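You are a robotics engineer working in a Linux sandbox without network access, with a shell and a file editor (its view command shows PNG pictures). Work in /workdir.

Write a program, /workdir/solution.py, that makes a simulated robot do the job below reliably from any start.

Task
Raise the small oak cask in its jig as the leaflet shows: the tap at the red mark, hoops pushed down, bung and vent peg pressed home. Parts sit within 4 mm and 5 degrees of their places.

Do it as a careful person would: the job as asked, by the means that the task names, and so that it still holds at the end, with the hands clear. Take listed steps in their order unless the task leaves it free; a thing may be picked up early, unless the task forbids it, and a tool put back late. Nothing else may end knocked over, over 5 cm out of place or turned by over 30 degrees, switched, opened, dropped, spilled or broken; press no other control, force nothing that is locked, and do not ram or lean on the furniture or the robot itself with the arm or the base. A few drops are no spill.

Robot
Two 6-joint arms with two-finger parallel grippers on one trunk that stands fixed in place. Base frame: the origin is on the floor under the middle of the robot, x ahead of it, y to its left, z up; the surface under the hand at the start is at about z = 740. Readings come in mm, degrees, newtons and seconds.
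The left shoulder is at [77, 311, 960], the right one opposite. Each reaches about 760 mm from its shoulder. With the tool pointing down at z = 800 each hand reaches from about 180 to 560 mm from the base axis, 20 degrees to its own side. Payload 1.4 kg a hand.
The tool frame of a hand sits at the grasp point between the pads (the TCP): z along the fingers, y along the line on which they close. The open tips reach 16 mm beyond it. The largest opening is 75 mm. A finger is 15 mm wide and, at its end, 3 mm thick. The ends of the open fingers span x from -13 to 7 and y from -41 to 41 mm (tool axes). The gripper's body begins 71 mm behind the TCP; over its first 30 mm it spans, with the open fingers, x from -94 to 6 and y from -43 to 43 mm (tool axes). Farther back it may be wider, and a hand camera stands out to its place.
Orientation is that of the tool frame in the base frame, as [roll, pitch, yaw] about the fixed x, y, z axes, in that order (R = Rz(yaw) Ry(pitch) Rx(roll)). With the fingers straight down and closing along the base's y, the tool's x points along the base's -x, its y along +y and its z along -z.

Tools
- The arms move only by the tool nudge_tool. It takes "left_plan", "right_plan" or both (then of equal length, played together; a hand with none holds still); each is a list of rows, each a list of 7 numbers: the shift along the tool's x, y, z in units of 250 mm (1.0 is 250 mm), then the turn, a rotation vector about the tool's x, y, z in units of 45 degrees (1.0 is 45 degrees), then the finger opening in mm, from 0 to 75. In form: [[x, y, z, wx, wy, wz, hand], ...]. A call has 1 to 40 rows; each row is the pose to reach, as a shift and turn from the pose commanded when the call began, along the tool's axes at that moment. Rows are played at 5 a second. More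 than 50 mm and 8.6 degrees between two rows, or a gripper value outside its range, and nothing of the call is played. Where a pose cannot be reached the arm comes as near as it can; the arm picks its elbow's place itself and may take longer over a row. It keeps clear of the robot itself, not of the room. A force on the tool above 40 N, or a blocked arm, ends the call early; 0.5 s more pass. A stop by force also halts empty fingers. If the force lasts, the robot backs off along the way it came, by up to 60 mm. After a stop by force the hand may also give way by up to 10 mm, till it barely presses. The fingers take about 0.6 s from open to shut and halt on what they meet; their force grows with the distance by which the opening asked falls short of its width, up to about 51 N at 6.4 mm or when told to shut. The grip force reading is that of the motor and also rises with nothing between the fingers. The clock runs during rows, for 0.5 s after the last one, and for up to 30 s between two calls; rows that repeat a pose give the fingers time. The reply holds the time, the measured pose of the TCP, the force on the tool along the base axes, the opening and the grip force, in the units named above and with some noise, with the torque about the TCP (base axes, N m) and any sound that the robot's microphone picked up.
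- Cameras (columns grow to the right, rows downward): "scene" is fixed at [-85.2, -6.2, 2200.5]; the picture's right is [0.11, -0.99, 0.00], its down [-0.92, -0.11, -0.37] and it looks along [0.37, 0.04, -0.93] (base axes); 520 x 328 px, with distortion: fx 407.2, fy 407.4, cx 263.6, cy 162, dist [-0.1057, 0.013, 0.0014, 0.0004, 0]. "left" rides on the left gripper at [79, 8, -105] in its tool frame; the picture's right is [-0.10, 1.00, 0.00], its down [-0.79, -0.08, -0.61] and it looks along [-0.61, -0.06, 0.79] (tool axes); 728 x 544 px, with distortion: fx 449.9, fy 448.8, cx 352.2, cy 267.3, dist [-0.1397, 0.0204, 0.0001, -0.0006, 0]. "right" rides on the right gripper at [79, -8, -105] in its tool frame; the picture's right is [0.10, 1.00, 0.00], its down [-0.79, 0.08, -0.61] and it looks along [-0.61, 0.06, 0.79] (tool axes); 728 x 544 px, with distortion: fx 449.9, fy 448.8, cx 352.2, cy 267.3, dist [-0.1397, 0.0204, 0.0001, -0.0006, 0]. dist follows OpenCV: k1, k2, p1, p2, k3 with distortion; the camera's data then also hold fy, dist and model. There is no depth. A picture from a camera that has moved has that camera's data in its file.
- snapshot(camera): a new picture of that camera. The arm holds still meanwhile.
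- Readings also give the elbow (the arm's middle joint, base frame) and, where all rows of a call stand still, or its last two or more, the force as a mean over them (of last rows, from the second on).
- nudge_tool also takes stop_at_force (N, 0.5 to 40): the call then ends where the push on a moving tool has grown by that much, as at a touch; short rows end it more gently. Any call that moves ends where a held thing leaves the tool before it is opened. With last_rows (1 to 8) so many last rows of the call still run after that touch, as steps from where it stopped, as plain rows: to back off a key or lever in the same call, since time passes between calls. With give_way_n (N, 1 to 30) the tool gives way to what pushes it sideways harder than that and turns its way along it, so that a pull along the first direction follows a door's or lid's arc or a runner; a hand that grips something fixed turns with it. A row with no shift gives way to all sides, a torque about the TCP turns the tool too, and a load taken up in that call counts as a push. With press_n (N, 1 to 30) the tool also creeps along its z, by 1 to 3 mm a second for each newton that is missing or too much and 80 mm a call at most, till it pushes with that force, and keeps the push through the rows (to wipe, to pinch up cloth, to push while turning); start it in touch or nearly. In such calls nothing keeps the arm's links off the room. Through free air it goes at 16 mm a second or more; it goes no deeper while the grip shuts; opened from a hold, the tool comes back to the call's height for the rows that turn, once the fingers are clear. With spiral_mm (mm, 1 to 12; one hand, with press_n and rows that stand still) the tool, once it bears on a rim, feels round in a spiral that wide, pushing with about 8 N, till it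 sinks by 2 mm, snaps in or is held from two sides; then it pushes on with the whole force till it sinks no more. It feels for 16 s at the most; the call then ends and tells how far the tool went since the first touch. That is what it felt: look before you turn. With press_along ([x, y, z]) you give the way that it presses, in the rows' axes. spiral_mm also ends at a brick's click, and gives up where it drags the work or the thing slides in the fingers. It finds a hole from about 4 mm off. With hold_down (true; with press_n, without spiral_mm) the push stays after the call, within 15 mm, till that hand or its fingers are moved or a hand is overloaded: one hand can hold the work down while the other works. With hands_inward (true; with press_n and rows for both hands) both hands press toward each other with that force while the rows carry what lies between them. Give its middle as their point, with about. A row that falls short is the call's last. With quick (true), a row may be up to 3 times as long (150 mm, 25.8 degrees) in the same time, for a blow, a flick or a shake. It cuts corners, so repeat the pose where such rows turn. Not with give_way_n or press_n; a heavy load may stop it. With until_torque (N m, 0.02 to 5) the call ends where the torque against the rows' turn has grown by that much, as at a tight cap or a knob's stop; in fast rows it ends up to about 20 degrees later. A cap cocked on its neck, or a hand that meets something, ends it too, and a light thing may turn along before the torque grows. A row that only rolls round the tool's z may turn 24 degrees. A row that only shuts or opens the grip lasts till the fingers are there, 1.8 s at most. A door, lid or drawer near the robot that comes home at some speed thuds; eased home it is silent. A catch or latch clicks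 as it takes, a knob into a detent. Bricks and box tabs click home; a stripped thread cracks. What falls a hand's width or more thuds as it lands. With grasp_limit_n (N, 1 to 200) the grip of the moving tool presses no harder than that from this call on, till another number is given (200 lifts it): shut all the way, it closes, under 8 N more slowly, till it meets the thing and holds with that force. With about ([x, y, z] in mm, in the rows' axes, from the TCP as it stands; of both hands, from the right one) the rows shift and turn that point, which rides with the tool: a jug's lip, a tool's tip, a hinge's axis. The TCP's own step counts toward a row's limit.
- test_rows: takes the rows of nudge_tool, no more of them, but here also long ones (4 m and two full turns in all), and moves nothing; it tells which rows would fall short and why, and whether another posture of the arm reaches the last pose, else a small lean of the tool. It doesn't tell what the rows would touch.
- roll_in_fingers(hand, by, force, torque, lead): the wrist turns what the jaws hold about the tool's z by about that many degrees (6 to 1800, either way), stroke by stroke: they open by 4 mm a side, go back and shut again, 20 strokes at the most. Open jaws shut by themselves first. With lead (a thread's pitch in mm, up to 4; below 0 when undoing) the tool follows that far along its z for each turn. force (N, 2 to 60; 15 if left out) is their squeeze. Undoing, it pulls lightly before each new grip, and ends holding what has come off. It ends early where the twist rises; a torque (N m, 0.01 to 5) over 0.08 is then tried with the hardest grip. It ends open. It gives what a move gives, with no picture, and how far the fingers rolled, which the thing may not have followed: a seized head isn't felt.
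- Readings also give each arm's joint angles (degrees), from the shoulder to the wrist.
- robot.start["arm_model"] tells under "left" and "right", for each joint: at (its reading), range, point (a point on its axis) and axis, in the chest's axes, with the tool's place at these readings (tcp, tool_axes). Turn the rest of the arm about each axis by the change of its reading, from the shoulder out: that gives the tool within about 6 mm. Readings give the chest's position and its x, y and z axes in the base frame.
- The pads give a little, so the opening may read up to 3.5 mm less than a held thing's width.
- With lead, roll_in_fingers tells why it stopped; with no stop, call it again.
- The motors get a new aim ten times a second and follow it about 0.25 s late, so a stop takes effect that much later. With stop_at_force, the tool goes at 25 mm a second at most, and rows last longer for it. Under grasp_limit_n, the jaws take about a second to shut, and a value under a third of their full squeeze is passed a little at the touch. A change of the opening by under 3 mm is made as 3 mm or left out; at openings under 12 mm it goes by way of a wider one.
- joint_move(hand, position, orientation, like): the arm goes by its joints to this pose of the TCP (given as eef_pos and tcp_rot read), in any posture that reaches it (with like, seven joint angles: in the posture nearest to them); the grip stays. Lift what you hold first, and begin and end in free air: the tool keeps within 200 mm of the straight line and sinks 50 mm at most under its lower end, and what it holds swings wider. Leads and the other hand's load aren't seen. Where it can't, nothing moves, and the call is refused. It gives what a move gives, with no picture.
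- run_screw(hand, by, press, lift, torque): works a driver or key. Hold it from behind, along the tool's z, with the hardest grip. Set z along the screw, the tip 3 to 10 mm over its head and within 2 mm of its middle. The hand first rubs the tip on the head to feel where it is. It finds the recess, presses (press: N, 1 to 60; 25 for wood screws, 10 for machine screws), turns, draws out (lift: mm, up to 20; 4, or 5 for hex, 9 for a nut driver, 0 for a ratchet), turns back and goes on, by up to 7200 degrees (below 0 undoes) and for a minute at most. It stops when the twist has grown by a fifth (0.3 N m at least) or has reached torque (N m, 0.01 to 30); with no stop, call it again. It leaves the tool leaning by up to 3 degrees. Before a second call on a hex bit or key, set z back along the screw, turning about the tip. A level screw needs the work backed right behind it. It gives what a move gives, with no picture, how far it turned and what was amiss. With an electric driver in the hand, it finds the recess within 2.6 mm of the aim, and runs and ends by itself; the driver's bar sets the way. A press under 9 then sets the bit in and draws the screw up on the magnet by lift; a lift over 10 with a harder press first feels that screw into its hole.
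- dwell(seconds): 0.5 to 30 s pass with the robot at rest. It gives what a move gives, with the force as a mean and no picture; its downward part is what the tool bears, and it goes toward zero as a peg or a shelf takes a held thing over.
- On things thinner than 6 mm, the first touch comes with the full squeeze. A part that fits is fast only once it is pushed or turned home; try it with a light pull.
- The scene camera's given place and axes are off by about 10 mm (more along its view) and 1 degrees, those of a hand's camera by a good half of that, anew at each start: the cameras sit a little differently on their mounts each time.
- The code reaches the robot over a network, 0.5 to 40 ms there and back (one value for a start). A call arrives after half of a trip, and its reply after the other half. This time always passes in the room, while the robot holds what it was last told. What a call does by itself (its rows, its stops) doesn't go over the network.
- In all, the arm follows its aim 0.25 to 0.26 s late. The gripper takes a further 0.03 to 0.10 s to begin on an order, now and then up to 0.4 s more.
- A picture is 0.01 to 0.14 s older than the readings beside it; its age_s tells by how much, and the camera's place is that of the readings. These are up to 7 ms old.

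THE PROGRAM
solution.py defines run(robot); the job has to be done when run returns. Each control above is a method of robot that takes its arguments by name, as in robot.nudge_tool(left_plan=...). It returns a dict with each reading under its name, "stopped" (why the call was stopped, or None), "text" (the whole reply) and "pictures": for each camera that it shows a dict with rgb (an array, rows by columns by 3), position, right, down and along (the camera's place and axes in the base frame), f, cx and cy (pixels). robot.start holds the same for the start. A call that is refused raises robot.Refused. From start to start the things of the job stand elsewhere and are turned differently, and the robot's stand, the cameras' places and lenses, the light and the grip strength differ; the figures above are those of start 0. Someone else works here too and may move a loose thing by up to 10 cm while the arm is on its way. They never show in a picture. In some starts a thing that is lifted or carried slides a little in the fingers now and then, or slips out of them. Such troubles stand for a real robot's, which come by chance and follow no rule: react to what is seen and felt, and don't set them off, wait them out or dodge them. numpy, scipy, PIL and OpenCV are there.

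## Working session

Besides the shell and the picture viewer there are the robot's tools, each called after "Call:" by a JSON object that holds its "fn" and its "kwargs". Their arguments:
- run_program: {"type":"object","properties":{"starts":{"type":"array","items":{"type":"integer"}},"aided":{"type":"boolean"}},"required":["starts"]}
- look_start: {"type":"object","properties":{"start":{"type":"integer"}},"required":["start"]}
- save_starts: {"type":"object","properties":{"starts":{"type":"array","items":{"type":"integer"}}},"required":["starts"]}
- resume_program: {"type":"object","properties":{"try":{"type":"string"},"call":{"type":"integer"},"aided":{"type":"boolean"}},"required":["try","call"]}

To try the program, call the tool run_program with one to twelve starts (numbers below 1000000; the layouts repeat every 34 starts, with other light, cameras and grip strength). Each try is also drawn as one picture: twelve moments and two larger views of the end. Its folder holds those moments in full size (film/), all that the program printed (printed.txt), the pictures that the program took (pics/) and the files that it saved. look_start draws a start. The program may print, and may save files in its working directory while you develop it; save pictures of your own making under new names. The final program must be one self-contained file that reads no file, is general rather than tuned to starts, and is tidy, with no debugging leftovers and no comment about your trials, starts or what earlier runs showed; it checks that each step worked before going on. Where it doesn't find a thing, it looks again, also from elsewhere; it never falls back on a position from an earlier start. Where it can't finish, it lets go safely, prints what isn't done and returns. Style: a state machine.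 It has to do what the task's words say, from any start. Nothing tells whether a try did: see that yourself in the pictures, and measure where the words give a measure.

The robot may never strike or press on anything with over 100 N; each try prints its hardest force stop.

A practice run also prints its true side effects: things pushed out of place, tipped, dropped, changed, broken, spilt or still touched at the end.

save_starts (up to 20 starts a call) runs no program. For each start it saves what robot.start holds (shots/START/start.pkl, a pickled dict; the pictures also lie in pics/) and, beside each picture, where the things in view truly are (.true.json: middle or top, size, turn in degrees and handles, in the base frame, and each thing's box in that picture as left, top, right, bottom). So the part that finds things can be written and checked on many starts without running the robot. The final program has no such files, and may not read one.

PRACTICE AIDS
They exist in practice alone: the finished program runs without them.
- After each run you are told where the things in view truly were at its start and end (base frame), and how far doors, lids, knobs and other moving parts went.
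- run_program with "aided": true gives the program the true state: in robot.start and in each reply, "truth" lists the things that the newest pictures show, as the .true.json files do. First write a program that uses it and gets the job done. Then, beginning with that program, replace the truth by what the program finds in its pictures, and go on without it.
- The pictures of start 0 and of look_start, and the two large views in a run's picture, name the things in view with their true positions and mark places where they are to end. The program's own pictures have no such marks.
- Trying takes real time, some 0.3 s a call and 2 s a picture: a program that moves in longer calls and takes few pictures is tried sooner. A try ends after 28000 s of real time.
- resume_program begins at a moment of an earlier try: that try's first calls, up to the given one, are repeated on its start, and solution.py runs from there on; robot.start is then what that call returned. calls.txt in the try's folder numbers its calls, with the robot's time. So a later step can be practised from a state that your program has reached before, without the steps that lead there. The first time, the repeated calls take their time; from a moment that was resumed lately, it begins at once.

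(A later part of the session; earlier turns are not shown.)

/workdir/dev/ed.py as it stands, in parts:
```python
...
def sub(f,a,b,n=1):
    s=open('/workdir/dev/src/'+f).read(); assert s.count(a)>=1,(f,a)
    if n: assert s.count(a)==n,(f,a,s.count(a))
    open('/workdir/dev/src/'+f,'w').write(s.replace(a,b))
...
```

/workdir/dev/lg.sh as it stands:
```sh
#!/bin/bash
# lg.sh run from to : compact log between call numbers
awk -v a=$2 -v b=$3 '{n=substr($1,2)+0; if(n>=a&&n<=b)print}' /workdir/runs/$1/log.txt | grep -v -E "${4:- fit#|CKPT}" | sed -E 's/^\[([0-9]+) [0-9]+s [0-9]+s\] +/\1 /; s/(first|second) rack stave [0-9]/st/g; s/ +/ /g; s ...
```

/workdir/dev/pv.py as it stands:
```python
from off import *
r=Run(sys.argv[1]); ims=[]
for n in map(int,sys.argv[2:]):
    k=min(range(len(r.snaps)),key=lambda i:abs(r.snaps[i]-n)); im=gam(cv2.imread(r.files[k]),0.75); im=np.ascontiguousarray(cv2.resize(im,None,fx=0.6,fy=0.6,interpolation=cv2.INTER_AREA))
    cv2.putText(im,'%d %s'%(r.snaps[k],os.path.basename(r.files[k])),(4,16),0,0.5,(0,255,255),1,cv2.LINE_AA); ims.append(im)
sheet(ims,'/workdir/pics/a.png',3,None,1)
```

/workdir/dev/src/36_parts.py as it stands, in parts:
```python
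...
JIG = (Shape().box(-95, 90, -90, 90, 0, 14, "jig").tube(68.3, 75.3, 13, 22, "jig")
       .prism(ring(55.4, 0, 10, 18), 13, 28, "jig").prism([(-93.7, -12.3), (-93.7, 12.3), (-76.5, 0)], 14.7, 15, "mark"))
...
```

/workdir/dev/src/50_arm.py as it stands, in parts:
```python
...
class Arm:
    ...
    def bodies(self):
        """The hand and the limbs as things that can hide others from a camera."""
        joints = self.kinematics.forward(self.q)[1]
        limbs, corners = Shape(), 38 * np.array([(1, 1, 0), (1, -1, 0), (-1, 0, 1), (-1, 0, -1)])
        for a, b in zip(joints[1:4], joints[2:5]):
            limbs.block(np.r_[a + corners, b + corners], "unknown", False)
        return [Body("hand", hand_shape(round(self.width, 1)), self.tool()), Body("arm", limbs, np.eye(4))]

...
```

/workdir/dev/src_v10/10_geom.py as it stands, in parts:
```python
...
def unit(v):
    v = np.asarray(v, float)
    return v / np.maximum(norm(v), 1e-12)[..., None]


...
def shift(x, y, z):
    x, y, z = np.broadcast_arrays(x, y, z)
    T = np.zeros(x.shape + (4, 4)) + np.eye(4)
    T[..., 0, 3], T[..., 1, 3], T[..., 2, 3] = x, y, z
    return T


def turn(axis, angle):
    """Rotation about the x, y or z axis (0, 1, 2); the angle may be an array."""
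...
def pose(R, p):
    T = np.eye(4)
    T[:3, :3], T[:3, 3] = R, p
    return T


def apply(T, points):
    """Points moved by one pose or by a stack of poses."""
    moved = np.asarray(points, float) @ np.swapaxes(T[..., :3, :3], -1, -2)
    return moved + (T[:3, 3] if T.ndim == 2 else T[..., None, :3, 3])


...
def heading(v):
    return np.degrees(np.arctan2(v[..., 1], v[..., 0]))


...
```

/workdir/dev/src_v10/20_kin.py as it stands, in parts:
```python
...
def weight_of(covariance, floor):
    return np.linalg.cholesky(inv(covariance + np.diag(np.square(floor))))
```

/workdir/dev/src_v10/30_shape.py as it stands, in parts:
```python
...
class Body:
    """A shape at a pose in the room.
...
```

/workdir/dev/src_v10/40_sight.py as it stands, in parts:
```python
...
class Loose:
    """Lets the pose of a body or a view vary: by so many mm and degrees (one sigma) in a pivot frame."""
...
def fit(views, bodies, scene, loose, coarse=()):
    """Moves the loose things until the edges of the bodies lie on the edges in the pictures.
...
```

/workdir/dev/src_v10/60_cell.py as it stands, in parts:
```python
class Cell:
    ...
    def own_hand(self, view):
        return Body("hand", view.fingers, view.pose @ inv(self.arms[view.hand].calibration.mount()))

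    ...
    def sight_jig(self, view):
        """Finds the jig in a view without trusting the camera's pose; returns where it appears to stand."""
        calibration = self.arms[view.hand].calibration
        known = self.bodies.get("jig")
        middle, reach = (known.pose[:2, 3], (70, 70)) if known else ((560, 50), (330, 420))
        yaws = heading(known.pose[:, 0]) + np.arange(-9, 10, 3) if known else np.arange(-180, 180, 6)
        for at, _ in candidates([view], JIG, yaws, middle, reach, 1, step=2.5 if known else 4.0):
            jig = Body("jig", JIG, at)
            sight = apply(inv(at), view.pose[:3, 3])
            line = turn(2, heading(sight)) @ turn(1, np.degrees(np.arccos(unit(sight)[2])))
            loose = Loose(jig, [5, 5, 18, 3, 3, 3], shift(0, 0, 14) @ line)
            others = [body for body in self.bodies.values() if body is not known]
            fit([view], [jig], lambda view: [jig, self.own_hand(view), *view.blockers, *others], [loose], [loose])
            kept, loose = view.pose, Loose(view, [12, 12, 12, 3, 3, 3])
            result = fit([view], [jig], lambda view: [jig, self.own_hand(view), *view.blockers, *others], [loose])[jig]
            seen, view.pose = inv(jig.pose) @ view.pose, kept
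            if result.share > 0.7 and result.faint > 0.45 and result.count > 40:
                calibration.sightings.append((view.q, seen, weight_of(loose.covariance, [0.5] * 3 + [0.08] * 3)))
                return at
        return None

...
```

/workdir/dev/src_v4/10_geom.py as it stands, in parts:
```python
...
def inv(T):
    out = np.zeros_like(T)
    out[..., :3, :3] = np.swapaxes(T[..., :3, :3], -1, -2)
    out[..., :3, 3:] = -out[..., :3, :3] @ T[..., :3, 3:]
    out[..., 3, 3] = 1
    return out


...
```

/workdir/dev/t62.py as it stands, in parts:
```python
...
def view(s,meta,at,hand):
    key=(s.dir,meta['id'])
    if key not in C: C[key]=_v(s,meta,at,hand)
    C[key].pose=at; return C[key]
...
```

```bash
cd /workdir/dev; cp -r src src_v11; cat ed.py; python - <<'E'
from ed import *
sub('60_cell','''            jig = Body("jig", JIG, at)
            sight = apply(inv(at), view.pose[:3, 3])
            line = turn(2, heading(sight)) @ turn(1, np.degrees(np.arccos(unit(sight)[2])))
            loose = Loose(jig, [5, 5, 18, 3, 3, 3], shift(0, 0, 14) @ line)
            others = [body for body in self.bodies.values() if body is not known]
            fit([view], [jig], lambda view: [jig, self.own_hand(view), *view.blockers, *others], [loose], [loose])
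            kept, loose = view.pose, Loose(view, [12, 12, 12, 3, 3, 3])
            result = fit([view], [jig], lambda view: [jig, self.own_hand(view), *view.blockers, *others], [loose])[jig]
            seen, view.pose = inv(jig.pose) @ view.pose, kept
            if result.share > 0.7 and result.faint > 0.45 and result.count > 40:
                calibration.sightings.append((view.q, seen, weight_of(loose.covariance, [0.5] * 3 + [0.08] * 3)))
''','''            jig, kept = Body("jig", JIG, at), view.pose
            sight = apply(inv(at), view.pose[:3, 3])
            line = turn(2, heading(sight)) @ turn(1, np.degrees(np.arccos(unit(sight)[2])))
            things = [jig, *view.blockers, *(body for body in self.bodies.values() if body is not known)]
            loose = Loose(view, [5, 5, 18, 3, 3, 3], inv(view.pose) @ at @ shift(0, 0, 14) @ line)
            fit([view], [jig], lambda view: [*things, self.own_hand(view)], [loose], [loose])
            loose = Loose(view, [12, 12, 12, 3, 3, 3])
            result = fit([view], [jig], lambda view: [*things, self.own_hand(view)], [loose])[jig]
            place, view.pose = inv(at) @ view.pose, kept
            if result.share > 0.7 and result.faint > 0.45 and result.count > 40:
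                calibration.sightings.append((view.q, place, weight_of(loose.covariance, [0.5] * 3 + [0.08] * 3)))
''')
E
./lg.sh 054_start48 0 2000 "CKPT|fit#" 150 | grep -n -E "TROUBLE" | head
```

```text
import re
def sub(f,a,b,n=1):
    s=open('/workdir/dev/src/'+f).read(); assert s.count(a)>=1,(f,a)
    if n: assert s.count(a)==n,(f,a,s.count(a))
    open('/workdir/dev/src/'+f,'w').write(s.replace(a,b))
def cut(f,start,end,new=''):
    s=open('/workdir/dev/src/'+f).read(); i=s.index(start); j=s.index(end,i+1) if end else len(s)
    open('/workdir/dev/src/'+f,'w').write(s[:i]+new+s[j:])
def app(f,t): open('/workdir/dev/src/'+f,'a').write(t)
199:444 TROUBLE place 1 Trouble('the st has slipped out of the fingers')
241:531 TROUBLE hand_over 1 Trouble('the st has slipped out of the fingers')
256:563 TROUBLE hand_over 2 Trouble('the st has slipped out of the fingers')
271:595 TROUBLE hand_over 3 Trouble('the st has slipped out of the fingers')
286:626 TROUBLE hand_over 4 Trouble('the st has slipped out of the fingers')Traceback (most recent call last):
  File "<stdin>", line 2, in <module>
  File "/workdir/dev/ed.py", line 3, in sub
    s=open('/workdir/dev/src/'+f).read(); assert s.count(a)>=1,(f,a)
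      ~~~~^^^^^^^^^^^^^^^^^^^^^^^
FileNotFoundError: [Errno 2] No such file or directory: '/workdir/dev/src/60_cell'
```

```bash
cd /workdir/dev; python - <<'E'
from ed import *
sub('60_cell.py','''            jig = Body("jig", JIG, at)
            sight = apply(inv(at), view.pose[:3, 3])
            line = turn(2, heading(sight)) @ turn(1, np.degrees(np.arccos(unit(sight)[2])))
            loose = Loose(jig, [5, 5, 18, 3, 3, 3], shift(0, 0, 14) @ line)
            others = [body for body in self.bodies.values() if body is not known]
            fit([view], [jig], lambda view: [jig, self.own_hand(view), *view.blockers, *others], [loose], [loose])
            kept, loose = view.pose, Loose(view, [12, 12, 12, 3, 3, 3])
            result = fit([view], [jig], lambda view: [jig, self.own_hand(view), *view.blockers, *others], [loose])[jig]
            seen, view.pose = inv(jig.pose) @ view.pose, kept
            if result.share > 0.7 and result.faint > 0.45 and result.count > 40:
                calibration.sightings.append((view.q, seen, weight_of(loose.covariance, [0.5] * 3 + [0.08] * 3)))
''','''            jig, kept = Body("jig", JIG, at), view.pose
            sight = apply(inv(at), view.pose[:3, 3])
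            line = turn(2, heading(sight)) @ turn(1, np.degrees(np.arccos(unit(sight)[2])))
            things = [jig, *view.blockers, *(body for body in self.bodies.values() if body is not known)]
            loose = Loose(view, [5, 5, 18, 3, 3, 3], inv(view.pose) @ at @ shift(0, 0, 14) @ line)
            fit([view], [jig], lambda view: [*things, self.own_hand(view)], [loose], [loose])
            loose = Loose(view, [12, 12, 12, 3, 3, 3])
            result = fit([view], [jig], lambda view: [*things, self.own_hand(view)], [loose])[jig]
            place, view.pose = inv(at) @ view.pose, kept
            if result.share > 0.7 and result.faint > 0.45 and result.count > 40:
                calibration.sightings.append((view.q, place, weight_of(loose.covariance, [0.5] * 3 + [0.08] * 3)))
''')
E
./lg.sh 054_start48 500 680 "CKPT" 190 | head -80; cat src/82_fetch.py
```

```text
500 DONE st jig ('oak stave', array([0., 7., -1.]), 18.0, 0) 1--0303300
500 STATE arrange
500 STATE fetch st right pinch lean 85 from None slot None
504 fit#286 locate ['504_right'] st 0.96/0.75/73 [-2. 0.1 -0.3 -0. -0.1 0.]
504 locate st 0.96/0.75/73
507 fit#287 locate ['507_right'] st 0.98/0.63/80 [-0.2 1.1 -0.1 0.2 0. -0.2]
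507 locate st 0.98/0.63/80
509 reached st right lean 85 skew 0 err [-0.5 0.3 -0.1]
510 shut 40.60
512 picked st right w 40.60 q [31.3 7.6 123.4 27.2 12.2 22.1]
519 laid down [330. 30. 762.6] ('oak stave', array([14., 13., -15.]), -26.0, 91)
520 DONE st None ('oak stave', array([14., 13., -15.]), -26.0, 91) 1--0303300
520 STATE hand_over
525 fit#288 locate ['525_left'] st 0.72/0.69/84 [13.6 6.3 12.1 2. -4.2 0.2]
525 fit#289 locate ['525_left'] st 0.73/0.73/62 [14.9 6.2 22.1 2.5 -8.3 -0.4]
525 locate st 0.72/0.69/84
528 fit#290 locate ['528_left'] st 0.50/0.58/58 [3.5 0.8 0.8 -0.1 -0.3 -0.3]
528 fit#291 locate ['528_left'] st 0.59/0.59/67 [3.8 0.9 5.8 0.2 -2.3 -0.9]
528 locate st 0.50/0.58/58
529 reached st left lean 100 skew 0 err [-0.7 0.2 -0.1]
530 shut 38.60
531 REPLY nudge_tool stopped in row 4 (left hand): the held thing left the tool; the commanded pose is now the measured one []
531 TROUBLE hand_over 1 Trouble('the st has slipped out of the fingers')
531 STATE recover
533 STATE search
547 stand first rack [388.2 -163.6] -86.24
547 recognise True 3 48 [348.7 33.5 747.9] tilt 89.48 z [-0.3 -0.9 0.] x [0. -0. -1.] ('oak stave', array([2., 7., 0.]), -18.0, 91)
548 watch from [-164.2 25.9 176.8]
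551 watch from [-54.6 157.3 142.4]
553 recognise True 5 16 [348.6 32.3 748.3] tilt 90.23 z [-0.3 -0.9 -0.] x [0. 0. -1.] ('oak stave', array([2., 8., -0.]), -18.0, 91)
554 DONE st None ('oak stave', array([2., 8., -0.]), -18.0, 91) 1---303300
554 STATE hand_over
557 fit#369 locate ['557_left'] st 0.96/0.83/64 [0.1 -1.3 0.9 -0.2 0.4 0.6]
557 locate st 0.96/0.83/64
560 fit#370 locate ['560_left'] st 0.96/0.87/63 [-0.6 0. 0.2 0. 0. -0.3]
560 locate st 0.96/0.87/63
561 reached st left lean 100 skew 0 err [0.3 -0.4 0.9]
562 shut 37.00
563 REPLY nudge_tool stopped in row 4 (left hand): the held thing left the tool; the commanded pose is now the measured one []
563 TROUBLE hand_over 2 Trouble('the st has slipped out of the fingers')
563 STATE recover
565 STATE search
578 stand first rack [388.3 -161.4] -86.58
578 recognise True 3 48 [350.9 32. 746.9] tilt 89.48 z [-0.3 -0.9 0.] x [-0. -0. -1.] ('oak stave', array([2., 7., 1.]), -19.0, 91)
579 watch from [-163.2 23.2 174.6]
582 watch from [-56.8 159.5 141.]
584 recognise True 5 16 [351.1 31.5 746.9] tilt 90.01 z [-0.3 -0.9 -0.] x [0. -0. -1.] ('oak stave', array([2., 7., 1.]), -19.0, 91)
585 DONE st None ('oak stave', array([2., 7., 1.]), -19.0, 91) 1---303300
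585 STATE hand_over
589 fit#448 locate ['589_left'] st 0.95/0.85/63 [-0.8 -1.1 1.8 -0.4 0.4 0.5]
589 locate st 0.95/0.85/63
592 fit#449 locate ['592_left'] st 0.95/0.87/61 [-0.9 -0.1 -0.8 -0. 0.2 -0.3]
592 locate st 0.95/0.87/61
593 reached st left lean 100 skew 0 err [0.5 -0.9 0.6]
594 shut 37.50
595 REPLY nudge_tool stopped in row 4 (left hand): the held thing left the tool; the commanded pose is now the measured one []
595 TROUBLE hand_over 3 Trouble('the st has slipped out of the fingers')
595 STATE recover
597 STATE search
610 stand first rack [387.3 -166.] -86.47
610 recognise True 3 48 [352.1 30.9 747.1] tilt 88.94 z [-0.3 -0.9 0.] x [-0. -0. -1.] ('oak stave', array([2., 7., 1.]), -18.0, 91)
611 watch from [-164.2 24.2 177.4]
614 watch from [-16.7 144.4 188.4]
616 recognise True 5 16 [351.7 30.6 748.1] tilt 90.27 z [-0.3 -0.9 -0.] x [0. 0. -1.] ('oak stave', array([2., 7., -0.]), -18.0, 91)
617 DONE st None ('oak stave', array([2., 7., -0.]), -18.0, 91) 1---303300
617 STATE hand_over
620 fit#527 locate ['620_left'] st 0.96/0.86/61 [0.1 -0.2 1. -0.3 0.4 0.7]
620 locate st 0.96/0.86/61
623 fit#528 locate ['623_left'] st 0.95/0.86/63 [-0.6 -0.3 0.2 0.3 0. -0.5]
623 locate st 0.95/0.86/63
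624 reached st left lean 100 skew 0 err [0.9 -0.2 1.1]
625 shut 37.20
626 REPLY nudge_tool stopped in row 4 (left hand): the held thing left the tool; the commanded pose is now the measured one []
626 TROUBLE hand_over 4 Trouble('the st has slipped out of the fingers')
626 STATE recover
628 STATE search
641 stand first rack [392.2 -161.1] -86.51
641 recognise True 3 48 [353.1 31.1 747.1] tilt 88.70 z [-0.3 -0.9 0.] x [-0. -0. -1.] ('oak stave', array([2., 7., 1.]), -18.0, 91)
642 watch from [-163. 24.3 176.9]
646 watch from [-16.9 143.5 187.6]


# ---------------------------------------------------------------- parts that are hard to get at

def clearance(cell, body, poses):
    """How far a body would keep from all other things at each of some poses."""
    return cell.gaps(apply(poses, body.shape.skin()), 0.0, [body], floor=0)


def square_up(cell, move):
    """Turns the bottom where it lies, by closing the fingers askew on its bar."""
    arm, body = move.arm, move.body
    reach_for(cell, move)
    arm.shut(16, 17.0)
    turned = arm.tool() @ inv(move.hold)
    body.pose = on_table(*turned[:2, 3], heading(turned[:, 0]), body.pose[2, 3] - TABLE)
    arm.set_opening(40)
    arm.slide(raised(arm.tool(), 30))
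    if not locate(cell, [cell.look(arm)], [], body, [6, 6, 1, 0.3, 0.3, 6]):
        raise Trouble("the bottom has not turned as meant")


FINGERTIP = np.array([(x, y, 15.8) for x in (-3.9, 6.3) for y in (-1.6, 1.6)])
FLANK = np.array([1.2, 0.0, 9.0])


def purchases(body, along):
    """Where fingertips that move along a direction meet a part squarely: inside a hoop, else behind its rim or grip."""
    for height in (5, 13):
        eye = np.r_[body.centre()[:2], TABLE + height] - 120 * along * (body.shape not in (IRON, COPPER))
        depth, _, normal = cast([body], eye, along[None])
        if depth[0] < 200 and unit(normal[0, :2]) @ along[:2] < -0.88:
            yield eye + depth[0] * along


def plan_touch(arm, body, wall, way):
    """The cheapest pose from which the closed fingers can push a wall along a way: its cost, itself, and their stroke."""
    toward, lean, roll, slack = grid(heading(wall - arm.kinematics.base) + np.arange(-45, 46, 15), range(12, 67, 3),
                                     range(0, 360, 15), (11, 22, 36))
    turns = turn(2, toward) @ turn(1, -lean) @ turn(2, roll) @ DOWN
    touching = np.c_[apply(turns, [FLANK])[:, 0, :2], apply(turns, FINGERTIP)[..., 2].min(1)]
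    tools = shift(*(wall - touching - slack[:, None] * unit(way)).T) @ turns
    strokes = way + (slack[:, None] - 4) * unit(way)
    costs = (lean / 35) ** 2 + slack / 20 + sum(strain(arm, shift(*(k * strokes).T) @ tools, 30, True)[1] for k in (0, 1))
    for share, skip in ((0, []), (1, [body]), (0.5, [body])):
        able = np.argsort(costs)[:min(1500, np.isfinite(costs).sum())]
        tools, strokes, costs = tools[able], strokes[able], costs[able]
        costs += rate(arm, shift(*(share * strokes).T) @ tools, 0, 30, skip, stretch=True)
    return min(zip(costs, tools, strokes), key=lambda touch: touch[0], default=(np.inf, None, None))


def plan_shove(cell, body):
    """The free way that brings a part nearest to an arm and into open space; with it the arm, its pose and its stroke."""
    ways = np.concatenate([ring(length, 0, 36) for length in (22, 36, 56, 90)])
    gaps = np.array([clearance(cell, body, shift(*(share * ways).T) @ body.pose) for share in np.linspace(0, 1, 5)])
    ends = (body.centre() + ways)[:, :2]
    far = np.min([norm(ends - arm.kinematics.base[:2]) for arm in cell.arms.values()], 0)
    costs = np.maximum(np.abs(far - 400), 50) + np.maximum(np.abs(ends[:, 1]), 430) - np.minimum(gaps[-1], 50) / 8
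    free = np.flatnonzero(gaps.min(0) > np.minimum(gaps[0] - 3, 4))
    for way in ways[free[np.argsort(costs[free])]]:
        for wall in purchases(body, unit(way)):
            touches = {arm: plan_touch(arm, body, wall, way) for arm in cell.arms.values()}
            arm = min(touches, key=lambda arm: touches[arm][0])
            if np.isfinite(touches[arm][0]):
                return way, arm, *touches[arm][1:]
    raise Trouble(f"the fingertips cannot get at the {body.name}")


def shove(cell, body):
    """Moves a part over the table with the closed fingertips."""
    way, arm, tool, stroke = plan_shove(cell, body)
    go(cell, arm, arm.calibration.solve(raised(tool, 30))[0], 0)
    align(cell, cell.look(arm), cell.group(body.stand) or [body], apply(tool, FLANK), 3.0)
    arm.settle(tool, 2.0, FLANK, 2)
    for share in (0, 1):
        arm.ease(raised(tool, share * stroke - 3 * UP), 3.0, share * unit(way) - 1.5 * UP, FLANK, 3, 1.6)
    body.pose = raised(body.pose, way)
    arm.ease(raised(tool, stroke - 6 * unit(way)), 5.0, fade=0)
    arm.slide(raised(arm.tool(), 30))


def offer(cell, move):
    """Has the other arm, which holds the stave, present it to the move's arm."""
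    giver = cell.other(move.arm)
    sight_held(cell, giver, [giver], [], 2.5)
    taking = strain(move.arm, MEETINGS @ move.grasp, move.pinch.lift)
    for hold in (inv(giver.grip), move.lifting.hold):
        posture = meeting(move.arm, move.body, strain(giver, MEETINGS @ hold, 0), taking)
        if posture is not None:
            return go(cell, giver, posture)
    raise Trouble(f"the {move.body.name} cannot be handed over as it is held")


def free_spots(cell, body, attitudes, margin):
    """Poses in which a body would rest on the table in one of some attitudes, with a margin from all else."""
    centred = [pose(T[:3, :3], -T[:3, :3] @ body.shape.middle) for T in attitudes]
    laid = np.array([raised(T, -apply(T, body.shape.corners)[:, 2].min()) for T in centred])
    spots = (on_table(*grid(range(330, 691, 30), range(-390, 511, 30), range(0, 360, 30)))[:, None] @ laid).reshape(-1, 4, 4)
    return spots[clearance(cell, body, spots) > margin]


def lay_down(cell, move, spots):
    """Puts the held part down on the best of some spots."""
    arm = move.arm
    spot = bring(cell, move, spots)
    arm.ease(spot @ inv(arm.grip), force=-UP, point=apply(arm.grip, move.body.shape.middle))
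    let_go(arm, move.pinch)
    move.body.pose = spot


def plan_shift(cell, move):
    """A move that lays a part where another move can take it; None if there is none."""
    for margin in (40, 14):
        spots = free_spots(cell, move.body, [move.body.pose], margin)
        costs = rate(move.arm, spots @ move.grasp, move.pinch.opening, move.pinch.lift, [move.body])
        spots = spots[np.argsort(costs)[:min(150, np.isfinite(costs).sum())]]
        shifting = plan_move(cell, move.body, spots) if len(spots) else None
        if ready(shifting):
            shifting.spots = spots
            return shifting
    return None


def set_aside(cell, move):
    """Lays the held part on a free spot of the table, so that it cannot fall over if that can be done."""
    body = move.body
    lowest = [resting(body.shape, *way) for way in FALLEN.get(body.shape, [(0, 0)])]
    for attitudes, margin in ((lowest, 45), (lowest, 12), ([body.pose], 12)):
        if move.arm.held:
            with suppress(Trouble):
                return lay_down(cell, move, free_spots(cell, body, attitudes, margin))
    raise Trouble(f"the {body.name} cannot be laid aside")
```

```bash
cd /workdir/dev; ./lg.sh 054_start48 646 690 "CKPT" 190 | head -30; cat src/70_grasp.py | sed -n 1,130p; cat src/35_parts.py src/36_parts.py
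```

```text
646 watch from [-16.9 143.5 187.6]
648 recognise True 5 16 [352.7 30.9 747.3] tilt 90.22 z [-0.3 -1. -0.] x [0. 0. -1.] ('oak stave', array([2., 7., 1.]), -18.0, 91)
649 DONE st None ('oak stave', array([2., 7., 1.]), -18.0, 91) 1---303300
649 STATE hand_over
652 fit#606 locate ['652_left'] st 0.96/0.82/65 [-0.6 -0.9 1.7 -0.2 0.2 0.4]
652 locate st 0.96/0.82/65
655 fit#607 locate ['655_left'] st 0.95/0.86/62 [-0.7 -0.2 -0. 0.1 0. -0.4]
655 locate st 0.95/0.86/62
657 reached st left lean 100 skew 0 err [-0.6 -0.5 -1.]
658 shut 40.90
660 picked st left w 40.90 q [-43.6 36.2 83.8 55.4 8.6 67.8]
662 fit#608 locate ['662_left'] st 0.95/0.85/42 [0.9 0.1 -1.1 0.8 -0. -0.9]
662 locate st 0.95/0.85/42
664 STATE fetch st right pinch 0 lean 40 from None slot 2
667 fit#609 locate ['667_right'] st 0.84/0.49/34 [3.2 -0.7 -0.9 -0.9 0.5 -8.1]
667 fit#610 locate ['667_right'] st 0.90/0.56/41 [3.3 3.7 -3.2 -2.1 0.5 -8.9]
667 locate st 0.90/0.56/41
670 fit#611 locate ['670_right'] st 0.88/0.55/50 [0. 0.7 0.1 -0. -0.1 -0.1]
670 fit#612 locate ['670_right'] st 0.90/0.52/55 [-0.5 10.5 -1.5 -0.6 -0.2 0.2]
670 locate st 0.88/0.55/50
673 reached st right lean 40 skew 0 err [-1.5 -0.1 0.5]
674 shut 7.60
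678 picked st right w 7.60 q [21.7 11.8 52.7 75.4 0.6 0.]
681 watch from [-11.2 215.5 320.7]
685 fit#613 align ['683_left'] jig 0.89/0.86/51 first iron hoop 0.76/0.29/22 bottom 0.88/0.80/19 [1.2 0.4 0.8 0.7 -0.1 -0.1]
685 fit#614 align ['685_right'] bottom 0.35/0.00/7 [3.2 -2.3 1.3 -0.1 -0.2 -0.]
685 fit#615 locate ['683_left', '685_right'] jig 0.92/0.87/51 first iron hoop 0.76/0.29/22 bottom 0.77/0.82/26 st 0.95/0.60/140 [1.1 -0.1 0.6 1.3 -1.3 -1.3] [-0.1 -0.9 0.2 0.7 -0.1 0.1] [-2.
685 locate st 0.95/0.60/140 2 [22.3 -10.2 25.] [0.7 -2.4 -0.]
687 steer [3.3 -0.4 -2.9]
689 fit#616 align ['689_left'] jig 0.92/0.85/51 first iron hoop 0.64/0.29/18 bottom 0.82/0.81/18 [-0.1 -0.1 -0.1 -0.1 0.1 -0.]


# ---------------------------------------------------------------- choosing grasps

class Pinch:
    """The ways to pinch a part: at spots on its top whose y is the closing line, leaning about that line.

    With a skew the fingers come down turned by so many degrees, and their squeeze turns the part square to them.
    Leaning fingers reach past a thin round part, so that their tips do not squeeze it away.
    """

    def __init__(self, spots, width, depth, clearance, lift, skews=(0,), cost=0.0, squeeze=200, past=0.0):
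        self.width, self.depth, self.lift, self.squeeze = width, depth, lift, squeeze
        skew, flip, lean = grid(skews, [0, 180], np.arange(-20, 71, 5))
        ahead, slant = 3.5 * np.clip(lean / 30, -1, 1), np.sin(np.radians(lean))
        tools = (turn(2, flip) @ DOWN @ shift(-past * slant, 0, depth - (5.1 - np.abs(ahead)) * np.abs(slant))
                 @ turn(1, -lean) @ shift(-1.2 - ahead, 0, -15.8))
        spots = spots.reshape(-1, 1, 4, 4)
        self.poses, self.holds = [(spots @ each).reshape(-1, 4, 4) for each in (turn(2, skew) @ tools, tools)]
        self.ups = np.repeat(spots[:, 0, :3, 2], len(tools), axis=0)
        self.leans, self.skews = np.tile(lean, len(spots)), np.tile(skew, len(spots))
        self.costs = (self.leans / 35) ** 2 + (self.skews / 35) ** 2 + cost
        self.opening = width + 2 * clearance


AROUND = turn(2, np.arange(0, 360, 10))
PINCHES = {
    IRON: Pinch(AROUND @ shift(0, 63.7, 20), 2, 11, 11, 30),
    COPPER: Pinch(AROUND @ shift(0, 68.5, 16), 2, 10, 11, 30),
    BOTTOM: Pinch(shift([-26, -13, 0, 13, 26], 0, 22), 16, 13, 10, 30),
    HEAD: Pinch(AROUND[:18] @ shift(0, 0, 21), 37.5, 12, 10, 30),
    BUNG: Pinch(AROUND[:18] @ shift(0, 0, 28), 29, 10, 9, 30, squeeze=30),
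    PEG: Pinch(AROUND[:18] @ shift(0, 0, 36.8), 13.4, 14.5, 9, 30, past=3),
}
TURNING = Pinch(shift([-15, 0, 15], 0, 22), 16, 12.5, 29.5, 30, np.arange(-60, 61, 10))
BY_FACES = Pinch(shift(57.6, 0, 150) @ turn(2, 90), 8.0, 17.5, 11, 36)
BY_SIDES = Pinch(shift(59.3, 0, 150), 38, 16, 8, 34, cost=1.0)
BY_TIP = Pinch(shift(59.3, 0, 150), 38, 10, 8, 34, cost=5.0)
STAVE_PINCHES = BY_FACES, BY_SIDES, BY_TIP
ALONG = shift(0, 0, [50, 65, 80, 95])
BY_EDGES = Pinch(ALONG[:, None] @ shift([70, 52.8], 0, 0) @ turn(2, [0, 180]) @ turn(1, 90), 42, 12.5, 9, 45)
BY_BELLY = Pinch(shift(61.4, [21, -21], 78) @ turn(2, [90, -90]) @ turn(1, 90), 16, 22, 11, 45)
LYING_PINCHES = {
    STAVE: (BY_EDGES, BY_BELLY),
    TAP_STAVE: (BY_EDGES, BY_BELLY),
    BUNG: (Pinch(AROUND @ shift(14.6, 0, 21) @ turn(1, 90), 29, 21, 10, 35, squeeze=30),),
    PEG: (Pinch(AROUND @ shift(6.7, 0, 28) @ turn(1, 90), 13.4, 10.5, 10, 35),),
}
RELEASE = 9.0
AWKWARD = 60.0      # the cost of a grasp for which the part must first be moved


def lying(body):
    return body.shape in LYING_PINCHES and tilt(body.pose) > 45


def raised(T, lift):
    """A pose moved up by a height, or along a vector."""
    return shift(*(lift if np.ndim(lift) else lift * UP)) @ T


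def tipped(T, azimuth, out, z, tip):
    """Upright poses shifted toward an azimuth and up, and tipped so that that side is lower."""
    side = turn(2, azimuth - heading(T[..., 0]))
    return T @ side @ shift(out, 0, z) @ turn(1, tip) @ inv(side)


def strain(arm, tools, lift, stretch=False):
    """Postures for tool poses and for the same poses lifted, and a cost that grows toward the joints' limits.

    Fine work needs a bent elbow; otherwise the arm may stretch.
    """
    q, room = arm.calibration.solve(np.stack([tools, raised(tools, lift)]))
    room = np.minimum(room, (q[..., 2] - (5 if stretch else 12)) / 3).min(0)
    return q, np.where(room > 3.5, 7 / np.maximum(room, 1), np.inf)


def nearness(gap, least):
    return np.where(gap > least, 2 / np.maximum(gap, 0.5), np.inf)


def rate(arm, tools, width, lift, skip=(), least=1.5, stretch=False):
    """What each tool pose costs an arm that comes from above; endless where it cannot be taken."""
    q, cost = strain(arm, tools, lift, stretch)
    able = np.isfinite(cost)
    if able.any():
        with arm.unbiased():
            gap = arm.gaps(q[:, able], width, (*skip, arm.cell.other(arm)), loaded=False).min(0)
        cost[able] += nearness(gap, least)
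    return cost


def plan_hooking(cell):
    """The azimuth toward which the copper hoop is best hooked over the leaning staves.

    With it come the hoop's shifts from the cask's axis that leave most room: hooked, and drawn across.
    """
    tops = np.concatenate([apply(stave.pose, ring(61, 150, 21)[[-1, 0, 1]]) for stave in cell.staves()])
    tops, plans = (tops - cell.bodies["jig"].pose[:3, 3]) * [1, 1, 0], []
    shifts = np.stack(grid(np.arange(-17, 18), np.arange(-17, 18), [0]), -1)
    for azimuth in range(0, 360, 9):
        toward = np.cos(np.radians(heading(tops) - azimuth))
        spans = [cdist(shifts, points).max(1) for points in (tops[toward > -0.05], np.where(toward[:, None] > 0.3, 61 * unit(tops), tops))]
        least = [span.min() for span in spans]
        plans.append((max(least) + 0.2 * sum(least), azimuth, *(shifts[span.argmin()] for span in spans)))
    return min(plans, key=lambda plan: plan[0])[1:]


def leeway(arm, body, holds, targets):
    """What holds cost in view of how a part is tipped on top of the cask.

    The copper hoop is best held across from where it is hooked, so that the inner finger has room.
    """
    if body.shape is not COPPER:
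        outward = tipped(targets, heading(targets[0, :3, 3] - arm.kinematics.base), 5, 13, 5)
        return np.minimum(strain(arm, outward[:, None] @ holds, 0)[1], 4)
    azimuth, hooked, _ = plan_hooking(arm.cell)
    toward = (targets[:, None] @ holds - targets[:, None])[..., :3, 3] @ turn(2, azimuth)[:3, 0]
    return np.maximum(40 + toward, 0) / 8 + strain(arm, tipped(raised(targets, hooked), azimuth, 0, 13, 8)[:, None] @ holds, -13)[1]


def cheapest(arm, body, pinch, holds, costs, targets):
    """The least total cost over holds and targets, with the index of each."""
    tools = targets[:, None] @ holds
    costs = costs + np.zeros(tools.shape[:2])
    if body.shape in (IRON, COPPER, HEAD) and (targets[:, 2, 3] > TABLE + 100).any():
        costs += leeway(arm, body, holds, targets)
    bound = strain(arm, tools, pinch.lift)[1] + costs
    order = np.argsort(bound, axis=None)[:np.isfinite(bound).sum()]
    for first in range(0, len(order), 200):


FINGER_FRONT = np.array([[6.3, 1.6, 15.8], [6.4, 4.06, 5.0], [6.7, 7.0, -12.9], [6.0, 18.3, -37.5], [8.0, 23.7, -57.0]])
FINGER_BACK = np.array([[-3.9, -0.3, 15.8], [-14.15, -0.3, 5.0], [-30.0, 0.6, -12.9], [-46.5, 0.8, -37.5], [-80.0, 0.6, -57.0]])


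@lru_cache(60)
def hand_shape(width):
    """The gripper in its tool frame at an opening; only the finger edges that are known well are marked."""
    shape = Shape(3.0)
    for side in (1, -1):
        front, back = [(line + [0, width / 2, 0]) * [1, side, 1] for line in (FINGER_FRONT, FINGER_BACK)]
        inner, outer = front.copy(), back.copy()
        inner[:, 1] = side * width / 2
        outer[:, 1] += side * np.array([1.9, 3.5, 4.5, 8.0, 20.0])
        for k in range(4):
            shape.block(np.concatenate([line[k:k + 2] for line in (front, back, inner, outer)]), "hand", False)
            shape.line(front[k], front[k + 1])
            if k < 3 and width > 45:
                shape.line(back[k], back[k + 1])
        shape.line(front[0], inner[0] - [0, side * 0.2, 0])
    shape.box(-96, 8, -45, 45, -86, -57, "unknown", False)
    return shape.box(-80, -10, -35, 35, -240, -86, "unknown", False)


def stave_shape(tap):
    """A stave in the cask's frame: it stands on z = 0 with its round face toward +x."""
    shape, half = Shape(4.5), np.radians(17.85)

    def section(z, outer):
        a = np.linspace(-half, half, 7)
        return np.r_[np.c_[outer * np.cos(a), outer * np.sin(a), np.full(7, z)],
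                     [(52.8, side * 52.8 * np.tan(half), z) for side in (1, -1)]]

    for run in STAVE_RUNS:
        for lower, upper in zip(run, run[1:]):
            shape.block(np.r_[section(*lower), section(*upper)], "oak")
    angles = np.linspace(-half, half, 5)
    for pair in zip(angles, angles[1:]):
        shape.block([(r * np.cos(a), r * np.sin(a), z) for a in pair for r, z in STAVE_RIM], "oak")
    for box in TAP if tap else ():
        shape.box(*box, "brass", False)
    return shape


STAVE_RUNS = [[(0, 62.4), (20.5, 62.4)], [(20.5, 64), (42, 68.1), (62, 70.1), (91.8, 70.1)],
              [(91.8, 67.6), (107, 67.2), (130, 65)], [(130, 62.5), (142, 62.3)]]
STAVE_RIM = [(62.3, 142), (62, 146), (60.6, 150), (57, 150), (56.5, 142)]
TAP = [(66, 97, -7.5, 7.5, 34, 50), (83, 93, -4.5, 4.5, 27, 36), (84, 92, -15, 15, 50, 59)]
STAVE, TAP_STAVE = stave_shape(False), stave_shape(True)
FOOT = np.array([57.6, 0.0, 0.0])
JIG = (Shape().box(-95, 90, -90, 90, 0, 14, "jig").tube(68.3, 75.3, 13, 22, "jig")
       .prism(ring(55.4, 0, 10, 18), 13, 28, "jig").prism([(-93.7, -12.3), (-93.7, 12.3), (-76.5, 0)], 14.7, 15, "mark"))
IRON = Shape().tube(62.7, 64.85, 0, 20, "iron")
COPPER = Shape().tube(67.8, 69.3, 0, 16, "copper")
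BOTTOM = Shape().prism(ring(55.3, 0, 10), 0, 8.3, "lid").box(-40, 40, -8, 8, 1, 22, "lid")
HEAD = Shape(6.0).tube(10.3, 55.7, 0, 8, "lid").tube(10.3, 18.8, 1, 21, "lid")
BUNG = Shape(3.0).tube(4.1, 14.6, 13, 28, "rubber").tube(4.1, 10, 0, 13.5, "rubber")
PEG = Shape(2.5).tube(0, 6.7, 12.8, 36.8, "pine").tube(0, 3, 2, 13.3, "pine")
RACK = Shape().box(-135.5, 135.5, -27, 37.1, 0, 26.2, "pine")
TRAY = Shape(5.0).box(-50, 50, -22, 22, 0, 19.4, "pine")
SOCKETS = [shift(52 * k, 1, 6) @ turn(2, -90) @ turn(1, 1.0) @ shift(-61, 0, 0) for k in range(-2, 3)]
TRAY_SEATS = {"bung": shift(-25.5, 0, 7), "peg": shift(24, 0, 7)}
WEIGHTS = {STAVE: 0.45, TAP_STAVE: 0.6, IRON: 1.2, COPPER: 0.85, BOTTOM: 0.55, HEAD: 0.55, BUNG: 0.1, PEG: 0.0}


def resting(shape, roll, pitch):
    """The pose of a shape that is rolled about its z, tipped over, and laid on the plane z = 0."""
    turned = turn(1, -pitch) @ turn(2, roll) @ shift(*-shape.middle)
    return shift(0, 0, -apply(turned, shape.corners)[:, 2].min()) @ turned


FALLEN = {STAVE: [(0, 90), (180, 90), (108, 90), (-108, 90)], TAP_STAVE: [(0, 90), (180, 110), (85, 90), (-85, 90)],
          BUNG: [(0, 0), (0, 90)], PEG: [(0, 0), (0, 90)]}
```

```bash
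cd /workdir/dev; python pv.py 054_start48 557 560 567 623 653 656; grep -n -E "^ *(562|563|564|656|657|658|659) " ../runs/054_start48/calls.txt | cut -c1-400
```

```text
562:562 1254.1 s nudge_tool
563:563 1255.1 s nudge_tool
564:564 1256.2 s nudge_tool
656:656 1568.0 s nudge_tool
657:657 1570.5 s nudge_tool
658:658 1572.6 s nudge_tool
659:659 1574.8 s nudge_tool
```

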